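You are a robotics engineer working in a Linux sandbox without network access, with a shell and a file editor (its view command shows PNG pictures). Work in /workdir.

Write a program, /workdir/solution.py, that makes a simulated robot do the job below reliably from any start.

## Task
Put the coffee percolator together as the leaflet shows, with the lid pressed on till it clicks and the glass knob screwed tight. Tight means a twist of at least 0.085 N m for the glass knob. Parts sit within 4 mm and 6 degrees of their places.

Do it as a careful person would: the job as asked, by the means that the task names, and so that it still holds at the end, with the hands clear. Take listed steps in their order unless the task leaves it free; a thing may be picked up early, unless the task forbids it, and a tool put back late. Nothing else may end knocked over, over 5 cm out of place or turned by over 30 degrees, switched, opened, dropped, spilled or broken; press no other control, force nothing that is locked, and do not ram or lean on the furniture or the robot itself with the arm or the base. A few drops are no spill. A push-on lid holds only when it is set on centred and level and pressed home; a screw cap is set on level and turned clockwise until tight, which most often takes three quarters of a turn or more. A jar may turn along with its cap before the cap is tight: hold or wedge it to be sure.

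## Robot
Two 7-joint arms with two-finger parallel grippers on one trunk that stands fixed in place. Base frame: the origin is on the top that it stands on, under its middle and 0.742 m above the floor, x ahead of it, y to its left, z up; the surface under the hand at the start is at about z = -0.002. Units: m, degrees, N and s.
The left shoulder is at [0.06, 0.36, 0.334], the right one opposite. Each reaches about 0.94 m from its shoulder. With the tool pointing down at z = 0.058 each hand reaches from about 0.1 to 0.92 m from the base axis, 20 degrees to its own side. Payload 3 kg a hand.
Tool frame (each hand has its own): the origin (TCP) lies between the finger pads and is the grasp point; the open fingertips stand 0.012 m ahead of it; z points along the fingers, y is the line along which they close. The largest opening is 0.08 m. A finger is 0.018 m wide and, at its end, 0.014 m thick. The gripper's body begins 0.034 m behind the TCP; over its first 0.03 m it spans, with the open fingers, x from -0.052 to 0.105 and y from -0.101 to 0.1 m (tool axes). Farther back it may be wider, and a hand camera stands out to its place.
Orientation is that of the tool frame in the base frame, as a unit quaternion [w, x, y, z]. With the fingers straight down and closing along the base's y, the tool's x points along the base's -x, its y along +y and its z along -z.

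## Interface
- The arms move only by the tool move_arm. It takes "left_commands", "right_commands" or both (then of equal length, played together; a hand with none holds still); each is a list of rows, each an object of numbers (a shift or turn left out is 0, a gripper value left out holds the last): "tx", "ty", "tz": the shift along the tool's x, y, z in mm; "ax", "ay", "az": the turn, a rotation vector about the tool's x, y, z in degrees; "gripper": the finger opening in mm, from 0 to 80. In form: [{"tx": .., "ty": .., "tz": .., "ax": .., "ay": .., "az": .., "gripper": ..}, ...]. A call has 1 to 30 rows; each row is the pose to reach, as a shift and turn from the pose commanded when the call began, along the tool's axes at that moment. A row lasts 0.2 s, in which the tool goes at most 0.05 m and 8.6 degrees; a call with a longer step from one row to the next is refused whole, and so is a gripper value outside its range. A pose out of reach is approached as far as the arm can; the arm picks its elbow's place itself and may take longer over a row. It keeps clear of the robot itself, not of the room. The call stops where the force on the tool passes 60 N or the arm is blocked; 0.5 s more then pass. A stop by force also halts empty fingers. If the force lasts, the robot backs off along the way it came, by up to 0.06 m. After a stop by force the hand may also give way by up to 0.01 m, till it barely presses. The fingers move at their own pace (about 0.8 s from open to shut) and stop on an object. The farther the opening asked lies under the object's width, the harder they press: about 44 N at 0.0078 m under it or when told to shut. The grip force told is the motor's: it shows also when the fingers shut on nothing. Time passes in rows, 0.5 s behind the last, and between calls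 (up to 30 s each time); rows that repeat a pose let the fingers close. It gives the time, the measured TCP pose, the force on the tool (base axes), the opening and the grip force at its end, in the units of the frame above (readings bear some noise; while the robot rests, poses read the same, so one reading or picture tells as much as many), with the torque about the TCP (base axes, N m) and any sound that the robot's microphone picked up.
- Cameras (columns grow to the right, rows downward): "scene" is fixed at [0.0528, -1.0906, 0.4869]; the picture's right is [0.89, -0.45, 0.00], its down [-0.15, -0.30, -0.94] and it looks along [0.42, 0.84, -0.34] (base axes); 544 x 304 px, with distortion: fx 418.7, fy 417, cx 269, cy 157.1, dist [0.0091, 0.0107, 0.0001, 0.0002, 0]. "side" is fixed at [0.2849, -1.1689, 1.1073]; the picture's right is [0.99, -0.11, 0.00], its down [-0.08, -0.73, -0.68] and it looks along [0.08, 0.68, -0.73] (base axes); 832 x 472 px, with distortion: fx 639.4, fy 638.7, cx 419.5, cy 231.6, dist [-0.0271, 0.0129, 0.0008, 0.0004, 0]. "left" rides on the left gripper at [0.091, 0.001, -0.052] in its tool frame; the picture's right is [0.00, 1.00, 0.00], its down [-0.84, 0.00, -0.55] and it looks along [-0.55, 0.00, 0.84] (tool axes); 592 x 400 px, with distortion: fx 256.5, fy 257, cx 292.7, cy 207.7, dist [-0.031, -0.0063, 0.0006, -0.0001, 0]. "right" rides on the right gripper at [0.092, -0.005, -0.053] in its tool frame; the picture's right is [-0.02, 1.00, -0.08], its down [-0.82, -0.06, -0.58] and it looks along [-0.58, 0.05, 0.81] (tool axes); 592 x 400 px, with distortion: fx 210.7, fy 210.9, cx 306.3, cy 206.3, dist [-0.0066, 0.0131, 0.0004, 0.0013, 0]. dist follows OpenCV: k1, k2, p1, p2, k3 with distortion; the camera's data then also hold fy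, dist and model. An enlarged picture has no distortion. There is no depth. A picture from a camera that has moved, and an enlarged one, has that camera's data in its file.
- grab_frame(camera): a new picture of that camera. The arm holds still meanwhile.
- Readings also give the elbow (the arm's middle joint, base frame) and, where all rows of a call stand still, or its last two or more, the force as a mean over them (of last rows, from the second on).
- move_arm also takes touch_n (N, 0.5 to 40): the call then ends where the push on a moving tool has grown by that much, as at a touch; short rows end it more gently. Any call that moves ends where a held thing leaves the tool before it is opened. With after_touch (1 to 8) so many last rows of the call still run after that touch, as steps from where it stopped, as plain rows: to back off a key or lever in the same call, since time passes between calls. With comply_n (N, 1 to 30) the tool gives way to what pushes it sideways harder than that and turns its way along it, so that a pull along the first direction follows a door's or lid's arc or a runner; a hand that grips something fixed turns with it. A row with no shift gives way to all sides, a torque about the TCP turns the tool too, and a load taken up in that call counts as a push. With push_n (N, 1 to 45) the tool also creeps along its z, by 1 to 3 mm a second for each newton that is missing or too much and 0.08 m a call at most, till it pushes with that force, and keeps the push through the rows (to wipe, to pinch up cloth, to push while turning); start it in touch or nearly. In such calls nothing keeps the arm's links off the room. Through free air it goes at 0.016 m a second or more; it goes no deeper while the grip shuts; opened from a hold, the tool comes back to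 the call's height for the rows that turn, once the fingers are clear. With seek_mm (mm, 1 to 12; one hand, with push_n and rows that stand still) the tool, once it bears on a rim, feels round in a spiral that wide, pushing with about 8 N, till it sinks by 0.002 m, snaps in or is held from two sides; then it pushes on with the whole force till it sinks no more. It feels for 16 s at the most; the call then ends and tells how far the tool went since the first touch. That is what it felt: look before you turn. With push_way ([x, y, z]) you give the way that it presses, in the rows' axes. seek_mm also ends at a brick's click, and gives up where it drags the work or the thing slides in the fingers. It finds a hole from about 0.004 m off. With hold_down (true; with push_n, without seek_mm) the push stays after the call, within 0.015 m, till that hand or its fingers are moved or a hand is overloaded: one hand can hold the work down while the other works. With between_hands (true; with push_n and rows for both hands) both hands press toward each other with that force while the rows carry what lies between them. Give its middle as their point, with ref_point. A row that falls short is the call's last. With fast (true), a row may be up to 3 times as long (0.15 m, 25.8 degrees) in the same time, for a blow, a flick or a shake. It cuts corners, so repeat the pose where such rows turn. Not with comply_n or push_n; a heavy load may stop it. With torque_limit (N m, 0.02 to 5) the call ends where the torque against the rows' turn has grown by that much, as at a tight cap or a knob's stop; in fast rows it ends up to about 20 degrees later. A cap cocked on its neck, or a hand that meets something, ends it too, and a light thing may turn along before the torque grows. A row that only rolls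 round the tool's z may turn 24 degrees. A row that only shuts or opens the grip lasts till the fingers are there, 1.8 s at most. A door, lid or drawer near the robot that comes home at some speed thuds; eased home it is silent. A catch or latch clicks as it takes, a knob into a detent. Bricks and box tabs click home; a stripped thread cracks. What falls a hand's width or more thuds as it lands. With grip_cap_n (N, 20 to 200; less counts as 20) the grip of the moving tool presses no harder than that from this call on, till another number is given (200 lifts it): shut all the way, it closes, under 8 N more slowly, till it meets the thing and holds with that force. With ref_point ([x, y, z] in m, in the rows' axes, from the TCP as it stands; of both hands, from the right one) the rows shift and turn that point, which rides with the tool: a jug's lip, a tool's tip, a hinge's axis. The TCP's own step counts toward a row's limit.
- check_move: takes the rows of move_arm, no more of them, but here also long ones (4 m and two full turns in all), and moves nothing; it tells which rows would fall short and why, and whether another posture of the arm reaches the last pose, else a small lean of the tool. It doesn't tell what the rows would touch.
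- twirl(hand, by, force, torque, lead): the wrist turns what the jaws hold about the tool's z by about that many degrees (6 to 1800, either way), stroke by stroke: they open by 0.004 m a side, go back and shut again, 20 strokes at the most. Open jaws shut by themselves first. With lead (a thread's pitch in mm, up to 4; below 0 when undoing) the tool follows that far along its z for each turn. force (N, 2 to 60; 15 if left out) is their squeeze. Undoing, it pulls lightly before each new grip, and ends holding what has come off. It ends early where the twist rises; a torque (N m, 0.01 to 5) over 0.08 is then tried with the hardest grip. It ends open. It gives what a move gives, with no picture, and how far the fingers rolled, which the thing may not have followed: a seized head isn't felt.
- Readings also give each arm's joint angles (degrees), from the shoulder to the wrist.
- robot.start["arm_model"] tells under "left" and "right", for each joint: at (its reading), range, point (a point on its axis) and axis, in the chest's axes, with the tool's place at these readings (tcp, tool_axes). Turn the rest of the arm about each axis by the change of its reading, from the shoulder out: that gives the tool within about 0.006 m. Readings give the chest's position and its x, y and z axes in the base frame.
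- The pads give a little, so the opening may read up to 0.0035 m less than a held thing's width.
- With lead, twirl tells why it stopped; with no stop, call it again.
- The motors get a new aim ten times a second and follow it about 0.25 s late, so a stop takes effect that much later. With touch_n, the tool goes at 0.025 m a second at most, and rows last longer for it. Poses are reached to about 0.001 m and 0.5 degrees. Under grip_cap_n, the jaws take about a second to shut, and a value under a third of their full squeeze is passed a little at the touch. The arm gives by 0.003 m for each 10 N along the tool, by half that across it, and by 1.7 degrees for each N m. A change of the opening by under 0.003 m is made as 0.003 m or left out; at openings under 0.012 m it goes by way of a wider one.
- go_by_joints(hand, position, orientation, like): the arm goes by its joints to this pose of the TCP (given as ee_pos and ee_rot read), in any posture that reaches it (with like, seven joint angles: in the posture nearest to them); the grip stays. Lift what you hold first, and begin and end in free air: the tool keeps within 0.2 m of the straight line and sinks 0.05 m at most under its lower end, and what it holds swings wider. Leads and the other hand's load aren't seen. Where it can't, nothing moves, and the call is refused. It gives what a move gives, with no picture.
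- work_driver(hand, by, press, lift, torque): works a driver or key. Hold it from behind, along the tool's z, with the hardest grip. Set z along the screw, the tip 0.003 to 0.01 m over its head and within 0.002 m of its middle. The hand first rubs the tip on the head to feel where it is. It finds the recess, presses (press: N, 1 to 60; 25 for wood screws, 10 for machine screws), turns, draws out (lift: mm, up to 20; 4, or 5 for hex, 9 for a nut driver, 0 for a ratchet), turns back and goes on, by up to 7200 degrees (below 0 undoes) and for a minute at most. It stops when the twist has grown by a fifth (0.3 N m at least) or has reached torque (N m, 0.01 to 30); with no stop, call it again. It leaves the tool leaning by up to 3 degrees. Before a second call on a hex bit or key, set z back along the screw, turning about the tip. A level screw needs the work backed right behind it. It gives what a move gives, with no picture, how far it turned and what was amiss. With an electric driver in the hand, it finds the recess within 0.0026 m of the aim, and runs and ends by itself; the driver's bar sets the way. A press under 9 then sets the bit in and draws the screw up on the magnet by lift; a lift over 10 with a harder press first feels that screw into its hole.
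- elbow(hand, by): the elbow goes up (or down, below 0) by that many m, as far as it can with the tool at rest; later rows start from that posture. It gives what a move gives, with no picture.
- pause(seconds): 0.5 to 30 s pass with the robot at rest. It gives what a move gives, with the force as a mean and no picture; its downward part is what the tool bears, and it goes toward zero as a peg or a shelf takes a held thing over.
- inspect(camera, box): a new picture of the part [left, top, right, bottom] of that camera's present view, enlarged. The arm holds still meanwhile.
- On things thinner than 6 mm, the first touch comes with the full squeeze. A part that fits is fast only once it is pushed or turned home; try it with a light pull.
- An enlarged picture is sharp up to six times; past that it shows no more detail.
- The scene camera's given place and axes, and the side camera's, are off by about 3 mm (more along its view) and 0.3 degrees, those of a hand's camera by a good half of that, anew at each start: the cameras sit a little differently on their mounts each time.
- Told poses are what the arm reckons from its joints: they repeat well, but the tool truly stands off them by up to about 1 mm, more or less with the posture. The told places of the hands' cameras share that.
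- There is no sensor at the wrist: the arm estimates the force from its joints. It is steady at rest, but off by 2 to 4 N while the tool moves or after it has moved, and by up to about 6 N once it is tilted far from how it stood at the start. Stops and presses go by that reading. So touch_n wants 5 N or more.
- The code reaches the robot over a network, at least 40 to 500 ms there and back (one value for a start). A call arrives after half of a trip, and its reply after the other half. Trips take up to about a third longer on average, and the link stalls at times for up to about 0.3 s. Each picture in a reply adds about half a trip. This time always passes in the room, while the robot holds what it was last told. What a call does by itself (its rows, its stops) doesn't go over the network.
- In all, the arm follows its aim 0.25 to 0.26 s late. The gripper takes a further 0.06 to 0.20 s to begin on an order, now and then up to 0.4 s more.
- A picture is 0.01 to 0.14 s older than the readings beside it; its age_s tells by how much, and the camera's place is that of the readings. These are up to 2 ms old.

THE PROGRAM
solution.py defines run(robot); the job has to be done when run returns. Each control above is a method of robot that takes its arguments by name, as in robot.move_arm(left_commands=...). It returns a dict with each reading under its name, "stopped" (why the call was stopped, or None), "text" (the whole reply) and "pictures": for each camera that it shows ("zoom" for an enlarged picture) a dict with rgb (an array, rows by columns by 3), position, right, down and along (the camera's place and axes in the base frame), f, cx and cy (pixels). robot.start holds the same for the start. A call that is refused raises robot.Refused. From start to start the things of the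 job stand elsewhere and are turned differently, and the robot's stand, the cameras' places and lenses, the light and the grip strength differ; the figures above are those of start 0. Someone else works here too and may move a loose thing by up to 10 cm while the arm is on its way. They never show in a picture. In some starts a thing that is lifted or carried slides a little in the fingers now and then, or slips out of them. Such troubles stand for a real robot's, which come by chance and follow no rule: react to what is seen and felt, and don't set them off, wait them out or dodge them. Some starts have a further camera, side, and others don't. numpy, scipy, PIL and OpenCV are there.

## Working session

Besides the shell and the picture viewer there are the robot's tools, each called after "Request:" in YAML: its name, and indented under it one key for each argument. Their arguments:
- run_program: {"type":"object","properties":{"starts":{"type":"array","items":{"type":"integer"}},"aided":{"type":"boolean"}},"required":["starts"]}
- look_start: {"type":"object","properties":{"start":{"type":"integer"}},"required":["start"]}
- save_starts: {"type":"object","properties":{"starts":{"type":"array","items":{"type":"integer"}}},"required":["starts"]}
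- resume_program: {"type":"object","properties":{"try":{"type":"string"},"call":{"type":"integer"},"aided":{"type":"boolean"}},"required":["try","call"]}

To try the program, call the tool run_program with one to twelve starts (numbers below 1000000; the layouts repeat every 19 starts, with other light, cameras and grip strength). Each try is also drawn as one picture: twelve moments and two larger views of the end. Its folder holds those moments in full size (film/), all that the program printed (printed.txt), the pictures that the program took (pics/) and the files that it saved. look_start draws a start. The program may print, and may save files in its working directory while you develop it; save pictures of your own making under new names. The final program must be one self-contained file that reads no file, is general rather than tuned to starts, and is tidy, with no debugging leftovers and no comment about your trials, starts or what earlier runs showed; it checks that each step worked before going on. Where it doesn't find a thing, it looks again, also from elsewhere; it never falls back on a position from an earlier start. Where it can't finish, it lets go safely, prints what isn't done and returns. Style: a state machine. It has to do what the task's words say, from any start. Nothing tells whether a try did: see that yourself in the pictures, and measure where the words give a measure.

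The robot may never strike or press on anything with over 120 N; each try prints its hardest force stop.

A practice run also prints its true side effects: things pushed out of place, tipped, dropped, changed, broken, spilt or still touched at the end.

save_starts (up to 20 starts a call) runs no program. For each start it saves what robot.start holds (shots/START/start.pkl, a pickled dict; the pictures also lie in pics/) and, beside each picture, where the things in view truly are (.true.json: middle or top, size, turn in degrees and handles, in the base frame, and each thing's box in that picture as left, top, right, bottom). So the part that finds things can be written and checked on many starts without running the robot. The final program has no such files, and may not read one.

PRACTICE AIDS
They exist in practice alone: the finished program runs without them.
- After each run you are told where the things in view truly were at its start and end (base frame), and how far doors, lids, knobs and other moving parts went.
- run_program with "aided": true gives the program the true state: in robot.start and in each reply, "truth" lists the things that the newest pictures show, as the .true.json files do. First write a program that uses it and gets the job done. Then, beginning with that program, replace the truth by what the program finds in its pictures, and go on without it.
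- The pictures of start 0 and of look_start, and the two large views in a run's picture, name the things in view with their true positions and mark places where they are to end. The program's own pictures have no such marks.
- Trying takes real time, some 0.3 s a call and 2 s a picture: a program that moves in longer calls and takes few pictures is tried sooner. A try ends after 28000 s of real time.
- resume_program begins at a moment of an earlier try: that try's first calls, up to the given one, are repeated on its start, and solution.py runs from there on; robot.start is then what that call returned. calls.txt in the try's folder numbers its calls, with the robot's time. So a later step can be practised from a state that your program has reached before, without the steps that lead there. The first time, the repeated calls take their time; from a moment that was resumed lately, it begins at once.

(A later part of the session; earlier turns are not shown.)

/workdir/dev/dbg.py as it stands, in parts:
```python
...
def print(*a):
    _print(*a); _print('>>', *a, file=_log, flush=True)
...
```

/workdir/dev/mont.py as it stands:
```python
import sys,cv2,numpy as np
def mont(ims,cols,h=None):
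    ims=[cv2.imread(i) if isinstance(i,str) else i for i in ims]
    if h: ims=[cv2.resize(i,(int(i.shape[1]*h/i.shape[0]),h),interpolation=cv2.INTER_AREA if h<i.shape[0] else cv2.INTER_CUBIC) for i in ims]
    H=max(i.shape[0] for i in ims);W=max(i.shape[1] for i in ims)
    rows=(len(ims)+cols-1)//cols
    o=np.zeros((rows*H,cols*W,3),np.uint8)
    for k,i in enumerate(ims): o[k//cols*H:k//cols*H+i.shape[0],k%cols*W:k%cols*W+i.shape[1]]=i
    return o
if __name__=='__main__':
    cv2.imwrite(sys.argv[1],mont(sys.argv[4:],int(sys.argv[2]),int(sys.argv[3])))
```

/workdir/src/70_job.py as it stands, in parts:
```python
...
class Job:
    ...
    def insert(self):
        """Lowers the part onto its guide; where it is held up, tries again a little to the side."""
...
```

Request:
run_program:
  starts: [228,229,230,231,232,233]
  aided: false

```text
start 228: the program ran to its end; ended at 647 s after 344 calls; force stops 0; side effects: none; picture: runs/054_start228/film.png
truly, at the start (base frame, m): percolator pot middle [0.261, -0.094, 0.063], turned -31.0 degrees; pump stem middle [0.452, 0.073, 0.066], turned 156.0 degrees; brass spring middle [0.483, 0.142, 0.006], turned -159.0 degrees; coffee basket middle [0.143, 0.081, 0.022], turned 159.0 degrees; spreader plate middle [0.256, 0.166, 0.005], turned -6.0 degrees; pot handle middle [0.498, -0.338, 0.045], turned -63.0 degrees; pot lid middle [0.466, -0.078, 0.013], turned 147.0 degrees; glass knob middle [0.327, -0.282, 0.014], turned -140.0 degrees; leaflet middle [0.661, -0.454, 0.128], turned -87.0 degrees; handle block middle [0.353, -0.465, 0.014], turned -119.0 degrees
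truly, at the end (base frame, m): percolator pot middle [0.262, -0.097, 0.063], turned -38.0 degrees; pump stem middle [0.274, -0.106, 0.07], turned 139.0 degrees; brass spring middle [0.274, -0.106, 0.07], turned -177.0 degrees; coffee basket middle [0.275, -0.105, 0.102], turned 123.0 degrees; spreader plate middle [0.275, -0.106, 0.124], turned -44.0 degrees; pot handle middle [0.332, -0.152, 0.071], turned -38.0 degrees; pot lid middle [0.274, -0.106, 0.137], turned 129.0 degrees; glass knob middle [0.274, -0.106, 0.161], turned 131.0 degrees
The percolator is put together.

start 229: the program ran to its end; ended at 748 s after 463 calls; force stops 0; side effects: none; picture: runs/054_start229/film.png
truly, at the start (base frame, m): percolator pot middle [0.304, 0.217, 0.058], turned -178.0 degrees; pump stem middle [0.101, 0.533, 0.061], turned -125.0 degrees; brass spring middle [0.369, 0.628, -0.001], turned 169.0 degrees; coffee basket middle [0.139, -0.017, 0.016], turned 70.0 degrees; spreader plate middle [0.595, 0.383, -0.002], turned -155.0 degrees; pot handle middle [0.351, 0.093, 0.04], turned -43.0 degrees; pot lid middle [0.312, 0.536, 0.006], turned 129.0 degrees; glass knob middle [0.467, 0.166, 0.007], turned -70.0 degrees; leaflet middle [0.636, 0.018, 0.126], turned -89.0 degrees
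truly, at the end (base frame, m): percolator pot middle [0.282, 0.206, 0.058], turned 53.0 degrees; pump stem middle [0.291, 0.218, 0.065], turned 88.0 degrees; brass spring middle [0.291, 0.217, 0.065], turned 33.0 degrees; coffee basket middle [0.291, 0.218, 0.099], turned -59.0 degrees; spreader plate middle [0.291, 0.218, 0.122], turned 37.0 degrees; pot handle middle [0.338, 0.28, 0.066], turned 53.0 degrees; pot lid middle [0.291, 0.218, 0.135], turned -64.0 degrees; glass knob middle [0.291, 0.218, 0.16], turned 44.0 degrees
knob: the knob is not where it was
The percolator is put together.

start 230: the program ran to its end; ended at 542 s after 332 calls; force stops 0; side effects: none; picture: runs/054_start230/film.png
truly, at the start (base frame, m): percolator pot middle [0.314, -0.036, 0.06], turned -152.0 degrees; pump stem middle [0.457, -0.01, 0.063], turned 75.0 degrees; brass spring middle [0.369, 0.077, -0.001], turned -34.0 degrees; coffee basket middle [0.269, -0.194, 0.016], turned 149.0 degrees; spreader plate middle [0.54, 0.168, -0.002], turned 136.0 degrees; pot handle middle [0.39, -0.257, 0.041], turned -4.0 degrees; pot lid middle [0.194, 0.288, 0.007], turned -93.0 degrees; glass knob middle [0.266, 0.126, 0.007], turned 48.0 degrees; leaflet middle [0.55, -0.283, 0.123], turned -95.0 degrees
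truly, at the end (base frame, m): percolator pot middle [0.318, -0.046, 0.06], turned 152.0 degrees; pump stem middle [0.305, -0.039, 0.067], turned 5.0 degrees; brass spring middle [0.305, -0.038, 0.067], turned -104.0 degrees; coffee basket middle [0.305, -0.039, 0.101], turned 144.0 degrees; spreader plate middle [0.305, -0.04, 0.125], turned 69.0 degrees; pot handle middle [0.235, -0.001, 0.068], turned 152.0 degrees; pot lid middle [0.304, -0.038, 0.139], turned 173.0 degrees; glass knob middle [0.304, -0.038, 0.164], turned 29.0 degrees
The percolator is put together.

start 231: the program ran to its end; ended at 596 s after 346 calls; force stops 0; side effects: none; picture: runs/054_start231/film.png
truly, at the start (base frame, m): percolator pot middle [0.279, -0.068, 0.067], turned -102.0 degrees; pump stem middle [0.35, 0.415, 0.07], turned 77.0 degrees; brass spring middle [0.474, 0.103, 0.007], turned 152.0 degrees; coffee basket middle [0.201, 0.26, 0.024], turned 87.0 degrees; spreader plate middle [0.346, 0.118, 0.005], turned 64.0 degrees; pot handle middle [0.503, -0.096, 0.048], turned -2.0 degrees; pot lid middle [0.433, -0.263, 0.014], turned -116.0 degrees; glass knob middle [0.303, -0.207, 0.015], turned 77.0 degrees; leaflet middle [0.667, -0.196, 0.121], turned -91.0 degrees; handle block middle [0.325, -0.331, 0.015], turned -132.0 degrees
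truly, at the end (base frame, m): percolator pot middle [0.295, -0.099, 0.067], turned 158.0 degrees; pump stem middle [0.281, -0.092, 0.074], turned -143.0 degrees; brass spring middle [0.28, -0.092, 0.074], turned 42.0 degrees; coffee basket middle [0.281, -0.092, 0.109], turned 26.0 degrees; spreader plate middle [0.282, -0.092, 0.133], turned -32.0 degrees; pot handle middle [0.207, -0.062, 0.076], turned 158.0 degrees; pot lid middle [0.28, -0.092, 0.147], turned 164.0 degrees; glass knob middle [0.28, -0.092, 0.173], turned 72.0 degrees
The percolator is put together.

start 232: the program ran to its end; ended at 824 s after 512 calls; force stops 0; side effects: none; picture: runs/054_start232/film.png
truly, at the start (base frame, m): percolator pot middle [0.271, 0.024, 0.057], turned 16.0 degrees; pump stem middle [0.276, -0.231, 0.06], turned -140.0 degrees; brass spring middle [0.168, -0.148, 0.0], turned -130.0 degrees; coffee basket middle [0.024, 0.117, 0.016], turned 104.0 degrees; spreader plate middle [0.307, 0.289, -0.001], turned 138.0 degrees; pot handle middle [0.379, -0.092, 0.039], turned -37.0 degrees; pot lid middle [0.306, -0.43, 0.007], turned -15.0 degrees; glass knob middle [0.175, -0.29, 0.008], turned -47.0 degrees; leaflet middle [0.535, -0.27, 0.116], turned -92.0 degrees
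truly, at the end (base frame, m): percolator pot middle [0.277, 0.021, 0.057], turned 9.0 degrees; pump stem middle [0.292, 0.023, 0.064], turned -128.0 degrees; brass spring middle [0.293, 0.023, 0.064], turned -102.0 degrees; coffee basket middle [0.293, 0.023, 0.096], turned 63.0 degrees; spreader plate middle [0.293, 0.022, 0.118], turned 87.0 degrees; pot handle middle [0.365, 0.034, 0.065], turned 9.0 degrees; pot lid middle [0.292, 0.023, 0.131], turned 15.0 degrees; glass knob middle [0.292, 0.023, 0.155], turned -47.0 degrees
basket: no clear way for the right arm
The percolator is put together.

start 233: the program ran to its end; ended at 919 s after 491 calls; force stops 0; side effects: none; picture: runs/054_start233/film.png
truly, at the start (base frame, m): percolator pot middle [0.361, -0.023, 0.059], turned -75.0 degrees; pump stem middle [0.438, 0.156, 0.062], turned 177.0 degrees; brass spring middle [0.22, -0.096, -0.001], turned -19.0 degrees; coffee basket middle [0.447, -0.213, 0.016], turned 36.0 degrees; spreader plate middle [0.476, 0.248, -0.002], turned 85.0 degrees; pot handle middle [0.221, -0.204, 0.04], turned 71.0 degrees; pot lid middle [0.234, 0.201, 0.007], turned 95.0 degrees; glass knob middle [0.472, 0.039, 0.007], turned 93.0 degrees; leaflet middle [0.696, -0.31, 0.117], turned -85.0 degrees
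truly, at the end (base frame, m): percolator pot middle [0.384, -0.005, 0.059], turned -93.0 degrees; pump stem middle [0.384, -0.021, 0.066], turned 146.0 degrees; brass spring middle [0.384, -0.02, 0.066], turned -12.0 degrees; coffee basket middle [0.384, -0.02, 0.1], turned 44.0 degrees; spreader plate middle [0.384, -0.021, 0.123], turned 33.0 degrees; pot handle middle [0.378, -0.099, 0.067], turned -93.0 degrees; pot lid middle [0.383, -0.021, 0.136], turned 49.0 degrees; glass knob middle [0.383, -0.021, 0.161], turned 148.0 degrees
handle: it slipped out of the fingers
The percolator is put together.
```

```bash
cd /workdir; md5sum solution.py final_v2.py; ls runs | tail -8
```

```text
655d099c722de003bb9f6f8a1928f248  solution.py
655d099c722de003bb9f6f8a1928f248  final_v2.py
052_start218
053_start218
054_start228
054_start229
054_start230
054_start231
054_start232
054_start233
```

Request:
run_program:
  starts: [234,235,236,237,238,239,240]
  aided: false

```text
start 234: the program ran to its end; ended at 760 s after 433 calls; force stops 0; side effects: none; picture: runs/055_start234/film.png
truly, at the start (base frame, m): percolator pot middle [0.325, -0.142, 0.062], turned -158.0 degrees; pump stem middle [0.428, 0.178, 0.065], turned -50.0 degrees; brass spring middle [0.119, -0.196, 0.003], turned -22.0 degrees; coffee basket middle [0.309, 0.04, 0.019], turned 62.0 degrees; spreader plate middle [0.439, 0.323, 0.001], turned -30.0 degrees; pot handle middle [0.132, -0.448, 0.043], turned 54.0 degrees; pot lid middle [0.382, -0.33, 0.01], turned 112.0 degrees; glass knob middle [0.354, -0.058, 0.01], turned 137.0 degrees; leaflet middle [0.601, -0.331, 0.135], turned -91.0 degrees
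truly, at the end (base frame, m): percolator pot middle [0.327, -0.157, 0.062], turned 166.0 degrees; pump stem middle [0.311, -0.154, 0.068], turned -123.0 degrees; brass spring middle [0.311, -0.154, 0.068], turned -36.0 degrees; coffee basket middle [0.311, -0.155, 0.102], turned -26.0 degrees; spreader plate middle [0.311, -0.155, 0.125], turned -123.0 degrees; pot handle middle [0.237, -0.136, 0.07], turned 166.0 degrees; pot lid middle [0.312, -0.154, 0.139], turned 60.0 degrees; glass knob middle [0.312, -0.154, 0.163], turned 164.0 degrees
spring: the fingers did not close on the spring
The percolator is put together.

start 235: the program ran to its end; ended at 904 s after 479 calls; force stops 0; side effects: none; picture: runs/055_start235/film.png
truly, at the start (base frame, m): percolator pot middle [0.289, -0.149, 0.066], turned 124.0 degrees; pump stem middle [0.416, 0.016, 0.069], turned 105.0 degrees; brass spring middle [0.193, 0.25, 0.007], turned -133.0 degrees; coffee basket middle [0.258, -0.006, 0.024], turned 54.0 degrees; spreader plate middle [0.369, 0.17, 0.006], turned 137.0 degrees; pot handle middle [0.485, -0.33, 0.048], turned -134.0 degrees; pot lid middle [0.463, -0.137, 0.014], turned 22.0 degrees; glass knob middle [0.254, -0.384, 0.015], turned 43.0 degrees; leaflet middle [0.714, -0.389, 0.135], turned -90.0 degrees; handle block middle [0.434, -0.488, 0.015], turned -72.0 degrees
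truly, at the end (base frame, m): percolator pot middle [0.286, -0.157, 0.066], turned 102.0 degrees; pump stem middle [0.281, -0.141, 0.073], turned 65.0 degrees; brass spring middle [0.281, -0.141, 0.073], turned -123.0 degrees; coffee basket middle [0.281, -0.142, 0.107], turned 38.0 degrees; spreader plate middle [0.281, -0.141, 0.13], turned 100.0 degrees; pot handle middle [0.265, -0.066, 0.074], turned 102.0 degrees; pot lid middle [0.282, -0.142, 0.144], turned 5.0 degrees; glass knob middle [0.282, -0.142, 0.169], turned -105.0 degrees
stem: it slipped out of the fingers
spreader: the spreader is not between the fingers
handle: it slipped out of the fingers
The percolator is put together.

start 236: the program ran to its end; ended at 878 s after 405 calls; force stops 0; side effects: none; picture: runs/055_start236/film.png
truly, at the start (base frame, m): percolator pot middle [0.245, -0.109, 0.058], turned -87.0 degrees; pump stem middle [0.512, 0.081, 0.061], turned -43.0 degrees; brass spring middle [0.219, -0.283, 0.0], turned 172.0 degrees; coffee basket middle [0.266, 0.102, 0.016], turned -81.0 degrees; spreader plate middle [0.467, -0.006, -0.002], turned -20.0 degrees; pot handle middle [0.355, -0.226, 0.04], turned 81.0 degrees; pot lid middle [0.352, -0.342, 0.007], turned 93.0 degrees; glass knob middle [0.212, -0.445, 0.007], turned -104.0 degrees; leaflet middle [0.577, -0.497, 0.128], turned -100.0 degrees; handle block middle [0.321, -0.513, 0.025], turned 72.0 degrees
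truly, at the end (base frame, m): percolator pot middle [0.257, -0.138, 0.058], turned 142.0 degrees; pump stem middle [0.245, -0.128, 0.065], turned -159.0 degrees; brass spring middle [0.245, -0.128, 0.065], turned 33.0 degrees; coffee basket middle [0.245, -0.128, 0.099], turned 163.0 degrees; spreader plate middle [0.245, -0.128, 0.122], turned -157.0 degrees; pot handle middle [0.185, -0.081, 0.066], turned 142.0 degrees; pot lid middle [0.245, -0.128, 0.135], turned -46.0 degrees; glass knob middle [0.245, -0.128, 0.16], turned -64.0 degrees
The percolator is put together.

start 237: the program ran to its end; ended at 662 s after 400 calls; force stops 0; side effects: none; picture: runs/055_start237/film.png
truly, at the start (base frame, m): percolator pot middle [0.373, -0.079, 0.057], turned 111.0 degrees; pump stem middle [0.523, -0.036, 0.06], turned -157.0 degrees; brass spring middle [0.239, 0.122, 0.001], turned 104.0 degrees; coffee basket middle [0.13, 0.21, 0.016], turned -122.0 degrees; spreader plate middle [0.313, 0.055, -0.001], turned -79.0 degrees; pot handle middle [0.231, -0.079, 0.039], turned -163.0 degrees; pot lid middle [0.404, -0.281, 0.008], turned 96.0 degrees; glass knob middle [0.092, -0.21, 0.008], turned -4.0 degrees; leaflet middle [0.608, -0.322, 0.124], turned -99.0 degrees
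truly, at the end (base frame, m): percolator pot middle [0.365, -0.085, 0.057], turned 77.0 degrees; pump stem middle [0.369, -0.07, 0.063], turned 164.0 degrees; brass spring middle [0.368, -0.07, 0.063], turned 61.0 degrees; coffee basket middle [0.368, -0.071, 0.096], turned 117.0 degrees; spreader plate middle [0.369, -0.07, 0.118], turned -139.0 degrees; pot handle middle [0.385, 0.002, 0.065], turned 77.0 degrees; pot lid middle [0.369, -0.07, 0.131], turned 63.0 degrees; glass knob middle [0.369, -0.07, 0.154], turned -155.0 degrees
The percolator is put together.

start 238: the program ran to its end; ended at 747 s after 404 calls; force stops 0; side effects: none; picture: runs/055_start238/film.png
truly, at the start (base frame, m): percolator pot middle [0.288, -0.098, 0.068], turned 71.0 degrees; pump stem middle [0.508, -0.047, 0.071], turned 29.0 degrees; brass spring middle [0.259, 0.149, 0.008], turned 168.0 degrees; coffee basket middle [0.135, 0.018, 0.025], turned -12.0 degrees; spreader plate middle [0.569, 0.201, 0.006], turned -102.0 degrees; pot handle middle [0.281, -0.217, 0.049], turned 6.0 degrees; pot lid middle [0.288, -0.332, 0.015], turned -2.0 degrees; glass knob middle [0.389, -0.469, 0.016], turned 34.0 degrees; leaflet middle [0.574, -0.389, 0.129], turned -77.0 degrees; handle block middle [0.236, -0.463, 0.016], turned -96.0 degrees
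truly, at the end (base frame, m): percolator pot middle [0.283, -0.092, 0.068], turned 46.0 degrees; pump stem middle [0.294, -0.08, 0.075], turned -20.0 degrees; coffee basket middle [0.294, -0.08, 0.11], turned -46.0 degrees; spreader plate middle [0.294, -0.079, 0.133], turned -168.0 degrees; pot handle middle [0.349, -0.024, 0.076], turned 46.0 degrees; pot lid middle [0.294, -0.081, 0.147], turned 3.0 degrees; glass knob middle [0.294, -0.081, 0.172], turned -26.0 degrees
spreader: the spreader is not between the fingers
The percolator is put together.

start 239: the program ran to its end; ended at 832 s after 477 calls; force stops 0; side effects: none; picture: runs/055_start239/film.png
truly, at the start (base frame, m): percolator pot middle [0.268, -0.226, 0.062], turned -69.0 degrees; pump stem middle [0.075, 0.146, 0.065], turned 10.0 degrees; brass spring middle [0.171, -0.109, 0.003], turned -38.0 degrees; coffee basket middle [0.241, 0.004, 0.019], turned 28.0 degrees; spreader plate middle [0.46, 0.193, 0.001], turned 160.0 degrees; pot handle middle [0.363, -0.209, 0.043], turned 73.0 degrees; pot lid middle [0.442, -0.047, 0.01], turned 110.0 degrees; glass knob middle [0.364, -0.359, 0.01], turned -86.0 degrees; leaflet middle [0.489, -0.52, 0.127], turned -96.0 degrees; handle block middle [0.3, -0.505, 0.01], turned -154.0 degrees
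truly, at the end (base frame, m): percolator pot middle [0.284, -0.259, 0.062], turned 118.0 degrees; pump stem middle [0.277, -0.244, 0.069], turned -94.0 degrees; brass spring middle [0.277, -0.245, 0.069], turned 163.0 degrees; coffee basket middle [0.277, -0.244, 0.103], turned -152.0 degrees; spreader plate middle [0.278, -0.244, 0.126], turned -22.0 degrees; pot handle middle [0.239, -0.177, 0.07], turned 118.0 degrees; pot lid middle [0.276, -0.245, 0.14], turned -72.0 degrees; glass knob middle [0.276, -0.245, 0.165], turned 9.0 degrees
The percolator is put together.

start 240: the program ran to its end; ended at 658 s after 395 calls; force stops 0; side effects: none; picture: runs/055_start240/film.png
truly, at the start (base frame, m): percolator pot middle [0.272, 0.099, 0.063], turned -165.0 degrees; pump stem middle [0.351, 0.252, 0.066], turned 123.0 degrees; brass spring middle [0.447, -0.006, 0.005], turned -78.0 degrees; coffee basket middle [0.472, 0.099, 0.021], turned -116.0 degrees; spreader plate middle [0.297, 0.419, 0.004], turned 124.0 degrees; pot handle middle [0.101, -0.03, 0.045], turned -71.0 degrees; pot lid middle [0.465, -0.076, 0.012], turned -101.0 degrees; glass knob middle [0.197, -0.073, 0.013], turned 29.0 degrees; leaflet middle [0.655, -0.174, 0.122], turned -87.0 degrees
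truly, at the end (base frame, m): percolator pot middle [0.277, 0.092, 0.063], turned 158.0 degrees; pump stem middle [0.263, 0.097, 0.069], turned 82.0 degrees; brass spring middle [0.262, 0.097, 0.069], turned -108.0 degrees; coffee basket middle [0.263, 0.097, 0.102], turned -133.0 degrees; spreader plate middle [0.264, 0.097, 0.125], turned 114.0 degrees; pot handle middle [0.192, 0.126, 0.07], turned 158.0 degrees; pot lid middle [0.262, 0.098, 0.138], turned -119.0 degrees; glass knob middle [0.262, 0.098, 0.162], turned 96.0 degrees
knob: it has not taken the pot along, so it may be short of its stop
The percolator is put together.
```

Request:
run_program:
  starts: [241,242,243,244,245,246]
  aided: false

```text
start 241: the program ran to its end; ended at 674 s after 417 calls; force stops 0; side effects: none; picture: runs/056_start241/film.png
truly, at the start (base frame, m): percolator pot middle [0.335, 0.034, 0.066], turned -98.0 degrees; pump stem middle [0.233, 0.308, 0.069], turned 148.0 degrees; brass spring middle [0.213, -0.116, 0.007], turned -137.0 degrees; coffee basket middle [0.351, 0.327, 0.024], turned -54.0 degrees; spreader plate middle [0.5, 0.078, 0.006], turned -3.0 degrees; pot handle middle [0.168, -0.283, 0.048], turned 140.0 degrees; pot lid middle [0.413, -0.126, 0.014], turned 8.0 degrees; glass knob middle [0.273, -0.176, 0.015], turned 173.0 degrees; leaflet middle [0.609, -0.25, 0.131], turned -95.0 degrees; handle block middle [0.312, -0.388, 0.027], turned -87.0 degrees
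truly, at the end (base frame, m): percolator pot middle [0.344, 0.028, 0.066], turned -120.0 degrees; pump stem middle [0.337, 0.013, 0.073], turned 129.0 degrees; brass spring middle [0.337, 0.013, 0.073], turned -164.0 degrees; coffee basket middle [0.337, 0.013, 0.107], turned -92.0 degrees; spreader plate middle [0.338, 0.012, 0.13], turned -41.0 degrees; pot handle middle [0.298, -0.053, 0.074], turned -120.0 degrees; pot lid middle [0.336, 0.014, 0.143], turned 6.0 degrees; glass knob middle [0.336, 0.014, 0.168], turned -103.0 degrees
knob: it slipped out of the fingers
The percolator is put together.

start 242: the program ran to its end; ended at 516 s after 332 calls; force stops 0; side effects: none; picture: runs/056_start242/film.png
truly, at the start (base frame, m): percolator pot middle [0.548, -0.08, 0.067], turned 69.0 degrees; pump stem middle [0.425, -0.17, 0.07], turned -56.0 degrees; brass spring middle [0.29, 0.004, 0.007], turned 91.0 degrees; coffee basket middle [0.345, -0.339, 0.024], turned -140.0 degrees; spreader plate middle [0.29, -0.138, 0.006], turned -156.0 degrees; pot handle middle [0.218, -0.448, 0.048], turned -15.0 degrees; pot lid middle [0.441, 0.12, 0.014], turned 156.0 degrees; glass knob middle [0.539, -0.303, 0.015], turned -165.0 degrees; leaflet middle [0.69, -0.423, 0.138], turned -94.0 degrees
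truly, at the end (base frame, m): percolator pot middle [0.549, -0.074, 0.067], turned 54.0 degrees; pump stem middle [0.558, -0.06, 0.074], turned -62.0 degrees; brass spring middle [0.558, -0.06, 0.074], turned 73.0 degrees; coffee basket middle [0.559, -0.061, 0.108], turned -168.0 degrees; spreader plate middle [0.56, -0.061, 0.131], turned -159.0 degrees; pot handle middle [0.605, 0.003, 0.075], turned 54.0 degrees; pot lid middle [0.559, -0.061, 0.145], turned 113.0 degrees; glass knob middle [0.559, -0.061, 0.17], turned -110.0 degrees
knob: it has not taken the pot along, so it may be short of its stop
The percolator is put together.

start 243: the program ran to its end; ended at 552 s after 345 calls; force stops 0; side effects: none; picture: runs/056_start243/film.png
truly, at the start (base frame, m): percolator pot middle [0.223, -0.031, 0.06], turned -119.0 degrees; pump stem middle [0.545, 0.027, 0.063], turned -33.0 degrees; brass spring middle [0.473, 0.269, 0.002], turned 85.0 degrees; coffee basket middle [0.419, -0.077, 0.018], turned -174.0 degrees; spreader plate middle [0.318, 0.141, 0.0], turned -128.0 degrees; pot handle middle [0.342, -0.25, 0.042], turned 155.0 degrees; pot lid middle [0.473, -0.315, 0.009], turned -75.0 degrees; glass knob middle [0.41, -0.153, 0.009], turned -138.0 degrees; leaflet middle [0.68, -0.259, 0.122], turned -75.0 degrees
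truly, at the end (base frame, m): percolator pot middle [0.23, -0.039, 0.06], turned -146.0 degrees; pump stem middle [0.217, -0.048, 0.067], turned -77.0 degrees; brass spring middle [0.217, -0.048, 0.067], turned 19.0 degrees; coffee basket middle [0.217, -0.049, 0.1], turned 161.0 degrees; spreader plate middle [0.217, -0.049, 0.123], turned -156.0 degrees; pot handle middle [0.154, -0.09, 0.068], turned -146.0 degrees; pot lid middle [0.217, -0.048, 0.136], turned -41.0 degrees; glass knob middle [0.217, -0.048, 0.161], turned 126.0 degrees
The percolator is put together.

start 244: the program ran to its end; ended at 740 s after 441 calls; force stops 0; side effects: none; picture: runs/056_start244/film.png
truly, at the start (base frame, m): percolator pot middle [0.44, -0.087, 0.063], turned 96.0 degrees; pump stem middle [0.343, 0.284, 0.066], turned 178.0 degrees; brass spring middle [0.419, 0.019, 0.004], turned 6.0 degrees; coffee basket middle [0.239, 0.24, 0.021], turned -116.0 degrees; spreader plate middle [0.572, 0.24, 0.003], turned 63.0 degrees; pot handle middle [0.323, -0.16, 0.044], turned 49.0 degrees; pot lid middle [0.416, -0.289, 0.012], turned 87.0 degrees; glass knob middle [0.377, 0.069, 0.012], turned 58.0 degrees; leaflet middle [0.631, -0.274, 0.127], turned -91.0 degrees
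truly, at the end (base frame, m): percolator pot middle [0.441, -0.112, 0.063], turned 69.0 degrees; pump stem middle [0.448, -0.097, 0.07], turned 133.0 degrees; brass spring middle [0.448, -0.097, 0.069], turned -22.0 degrees; coffee basket middle [0.448, -0.097, 0.103], turned 116.0 degrees; spreader plate middle [0.448, -0.097, 0.126], turned -7.0 degrees; pot handle middle [0.474, -0.026, 0.071], turned 69.0 degrees; pot lid middle [0.447, -0.098, 0.139], turned 37.0 degrees; glass knob middle [0.447, -0.098, 0.164], turned -23.0 degrees
The percolator is put together.

start 245: the program ran to its end; ended at 1010 s after 513 calls; force stops 0; side effects: none; picture: runs/056_start245/film.png
truly, at the start (base frame, m): percolator pot middle [0.435, 0.047, 0.061], turned -98.0 degrees; pump stem middle [0.256, 0.095, 0.064], turned -104.0 degrees; brass spring middle [0.246, -0.219, 0.003], turned -20.0 degrees; coffee basket middle [0.3, 0.2, 0.019], turned -15.0 degrees; spreader plate middle [0.513, 0.173, 0.001], turned -115.0 degrees; pot handle middle [0.225, 0.0, 0.042], turned 121.0 degrees; pot lid middle [0.471, -0.136, 0.01], turned 78.0 degrees; glass knob middle [0.567, -0.054, 0.01], turned -162.0 degrees; leaflet middle [0.717, -0.187, 0.123], turned -85.0 degrees; handle block middle [0.457, -0.313, 0.01], turned -44.0 degrees
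truly, at the end (base frame, m): percolator pot middle [0.442, 0.049, 0.061], turned -117.0 degrees; pump stem middle [0.436, 0.035, 0.067], turned -144.0 degrees; brass spring middle [0.436, 0.035, 0.067], turned 22.0 degrees; coffee basket middle [0.436, 0.035, 0.1], turned -75.0 degrees; spreader plate middle [0.437, 0.035, 0.123], turned -129.0 degrees; pot handle middle [0.402, -0.033, 0.069], turned -117.0 degrees; pot lid middle [0.435, 0.035, 0.136], turned 57.0 degrees; glass knob middle [0.435, 0.035, 0.161], turned -132.0 degrees
spring: the spring is not where it was
basket: it slipped out of the fingers
basket: it slipped out of the fingers
handle: it slipped out of the fingers
The percolator is put together.

start 246: the program ran to its end; ended at 519 s after 354 calls; force stops 0; side effects: none; picture: runs/056_start246/film.png
truly, at the start (base frame, m): percolator pot middle [0.381, -0.081, 0.067], turned 84.0 degrees; pump stem middle [0.294, -0.219, 0.07], turned 45.0 degrees; brass spring middle [0.462, 0.044, 0.007], turned 136.0 degrees; coffee basket middle [0.219, -0.362, 0.024], turned 67.0 degrees; spreader plate middle [0.502, -0.146, 0.006], turned 9.0 degrees; pot handle middle [0.22, -0.125, 0.048], turned 60.0 degrees; pot lid middle [0.395, 0.207, 0.015], turned -125.0 degrees; glass knob middle [0.407, -0.217, 0.015], turned -81.0 degrees; leaflet middle [0.624, -0.518, 0.141], turned -89.0 degrees
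truly, at the end (base frame, m): percolator pot middle [0.38, -0.077, 0.067], turned 64.0 degrees; pump stem middle [0.386, -0.063, 0.074], turned 52.0 degrees; brass spring middle [0.386, -0.063, 0.073], turned 130.0 degrees; coffee basket middle [0.386, -0.064, 0.108], turned 92.0 degrees; spreader plate middle [0.385, -0.063, 0.13], turned -8.0 degrees; pot handle middle [0.421, 0.007, 0.075], turned 64.0 degrees; pot lid middle [0.387, -0.063, 0.144], turned -173.0 degrees; glass knob middle [0.387, -0.063, 0.169], turned -84.0 degrees
knob: it has not taken the pot along, so it may be short of its stop
The percolator is put together.
```

```bash
cd /workdir; python3 - <<'E'
import sys,glob,cv2
sys.path.insert(0,'dev')
from mont import mont
fs=sorted(glob.glob('runs/055_start238/pics/*.png'))[27:39]
print([f[-12:] for f in fs])
cv2.imwrite('pics/a.png',mont([cv2.imread(f) for f in fs],4,260))
E
```

```text
['065_zoom.png', '077_zoom.png', '078_zoom.png', '088_zoom.png', '091_zoom.png', '098_zoom.png', '099_zoom.png', '101_zoom.png', '110_zoom.png', '111_zoom.png', '122_zoom.png', '125_zoom.png']
```

View /workdir/pics/a.png

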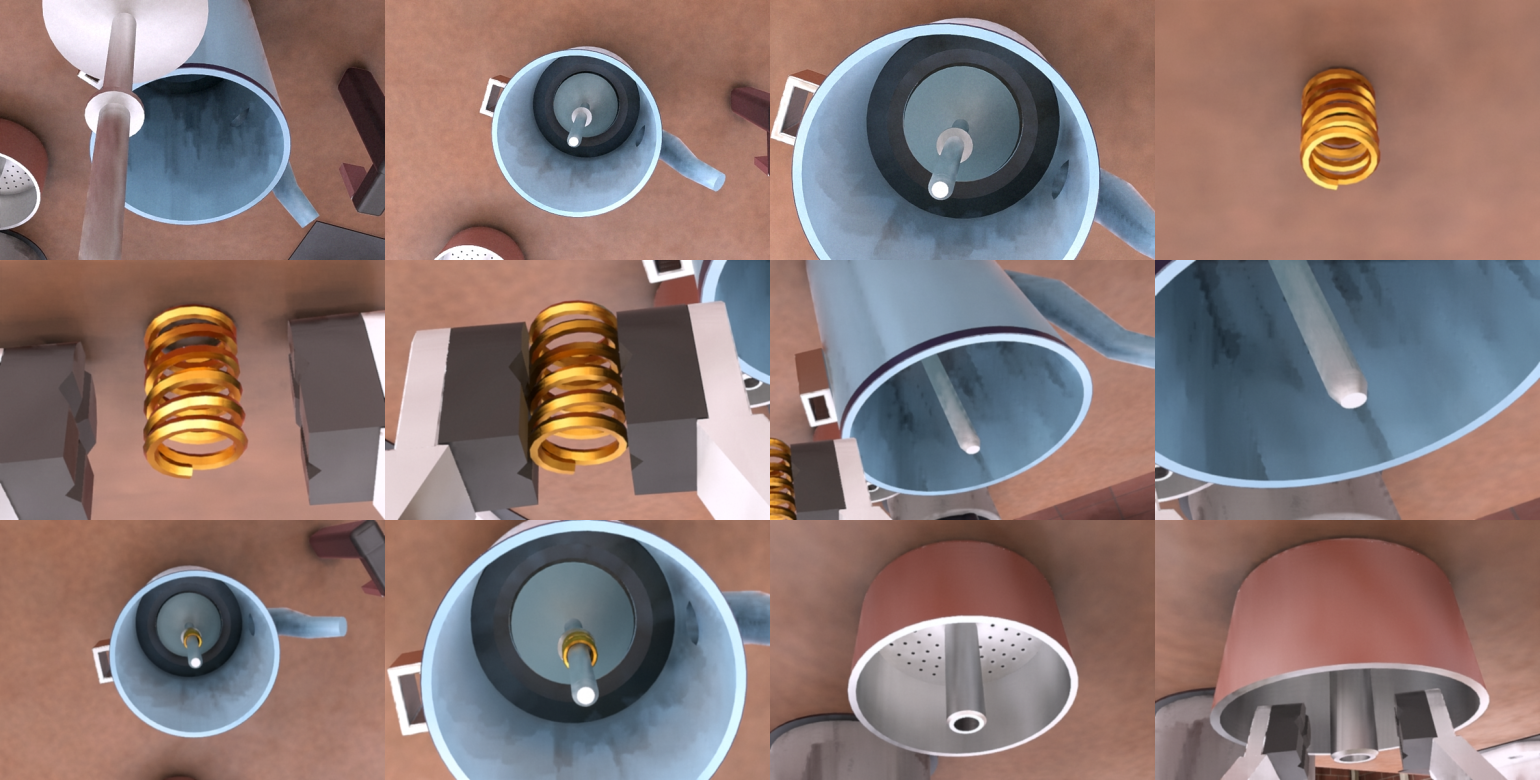

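```bash
cd /workdir; python3 - <<'E'
import sys,glob,cv2
sys.path.insert(0,'dev')
from mont import mont
ims=[]
for f in sorted(glob.glob('runs/05[456]_*/film.png')):
    im=cv2.imread(f); h=im.shape[0]; c=im[h-385:h-15,0:640].copy()
    cv2.putText(c,f.split('start')[1][:3],(8,36),0,1.2,(0,255,0),3); ims.append(c)
cv2.imwrite('pics/a.png',mont(ims,4,250))
E
md5sum solution.py runs/05[456]_*/solution.py | cut -c1-32 | uniq -c; cat runs/05[456]_*/printed.txt | sort | uniq -c; grep -l slipped runs/05[456]_*/printed.txt | wc -l; grep -n -i -E "truth|open\(|imwrite|pickle|debug|start [0-9]|trial|TODO|import os|import sys|shift_pot|end_grasps" solution.py
```

```text
     20 655d099c722de003bb9f6f8a1928f248
     19 The percolator is put together.
      2 basket: it slipped out of the fingers
      1 basket: no clear way for the right arm
      3 handle: it slipped out of the fingers
      3 knob: it has not taken the pot along, so it may be short of its stop
      1 knob: it slipped out of the fingers
      1 knob: the knob is not where it was
      2 spreader: the spreader is not between the fingers
      1 spring: the fingers did not close on the spring
      1 spring: the spring is not where it was
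      1 stem: it slipped out of the fingers
4
```

View /workdir/pics/a.png

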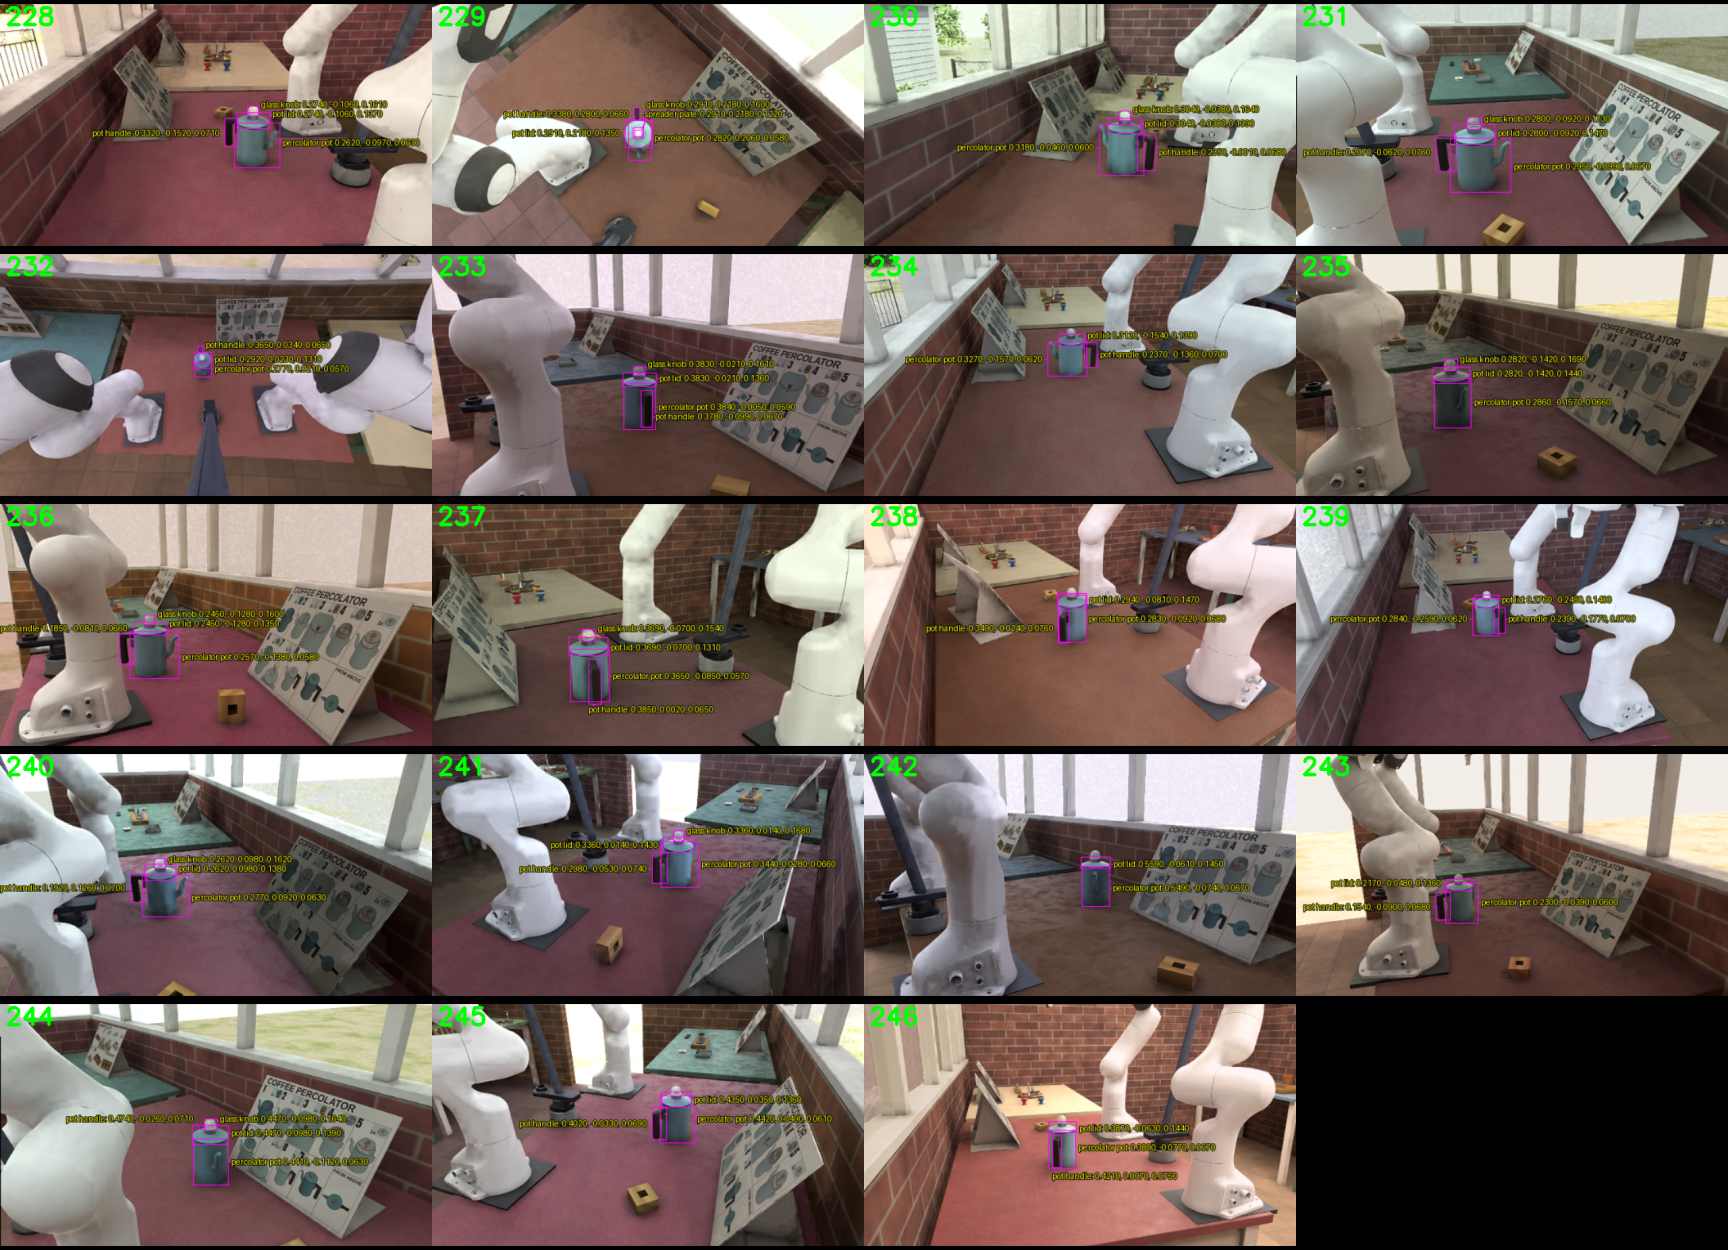

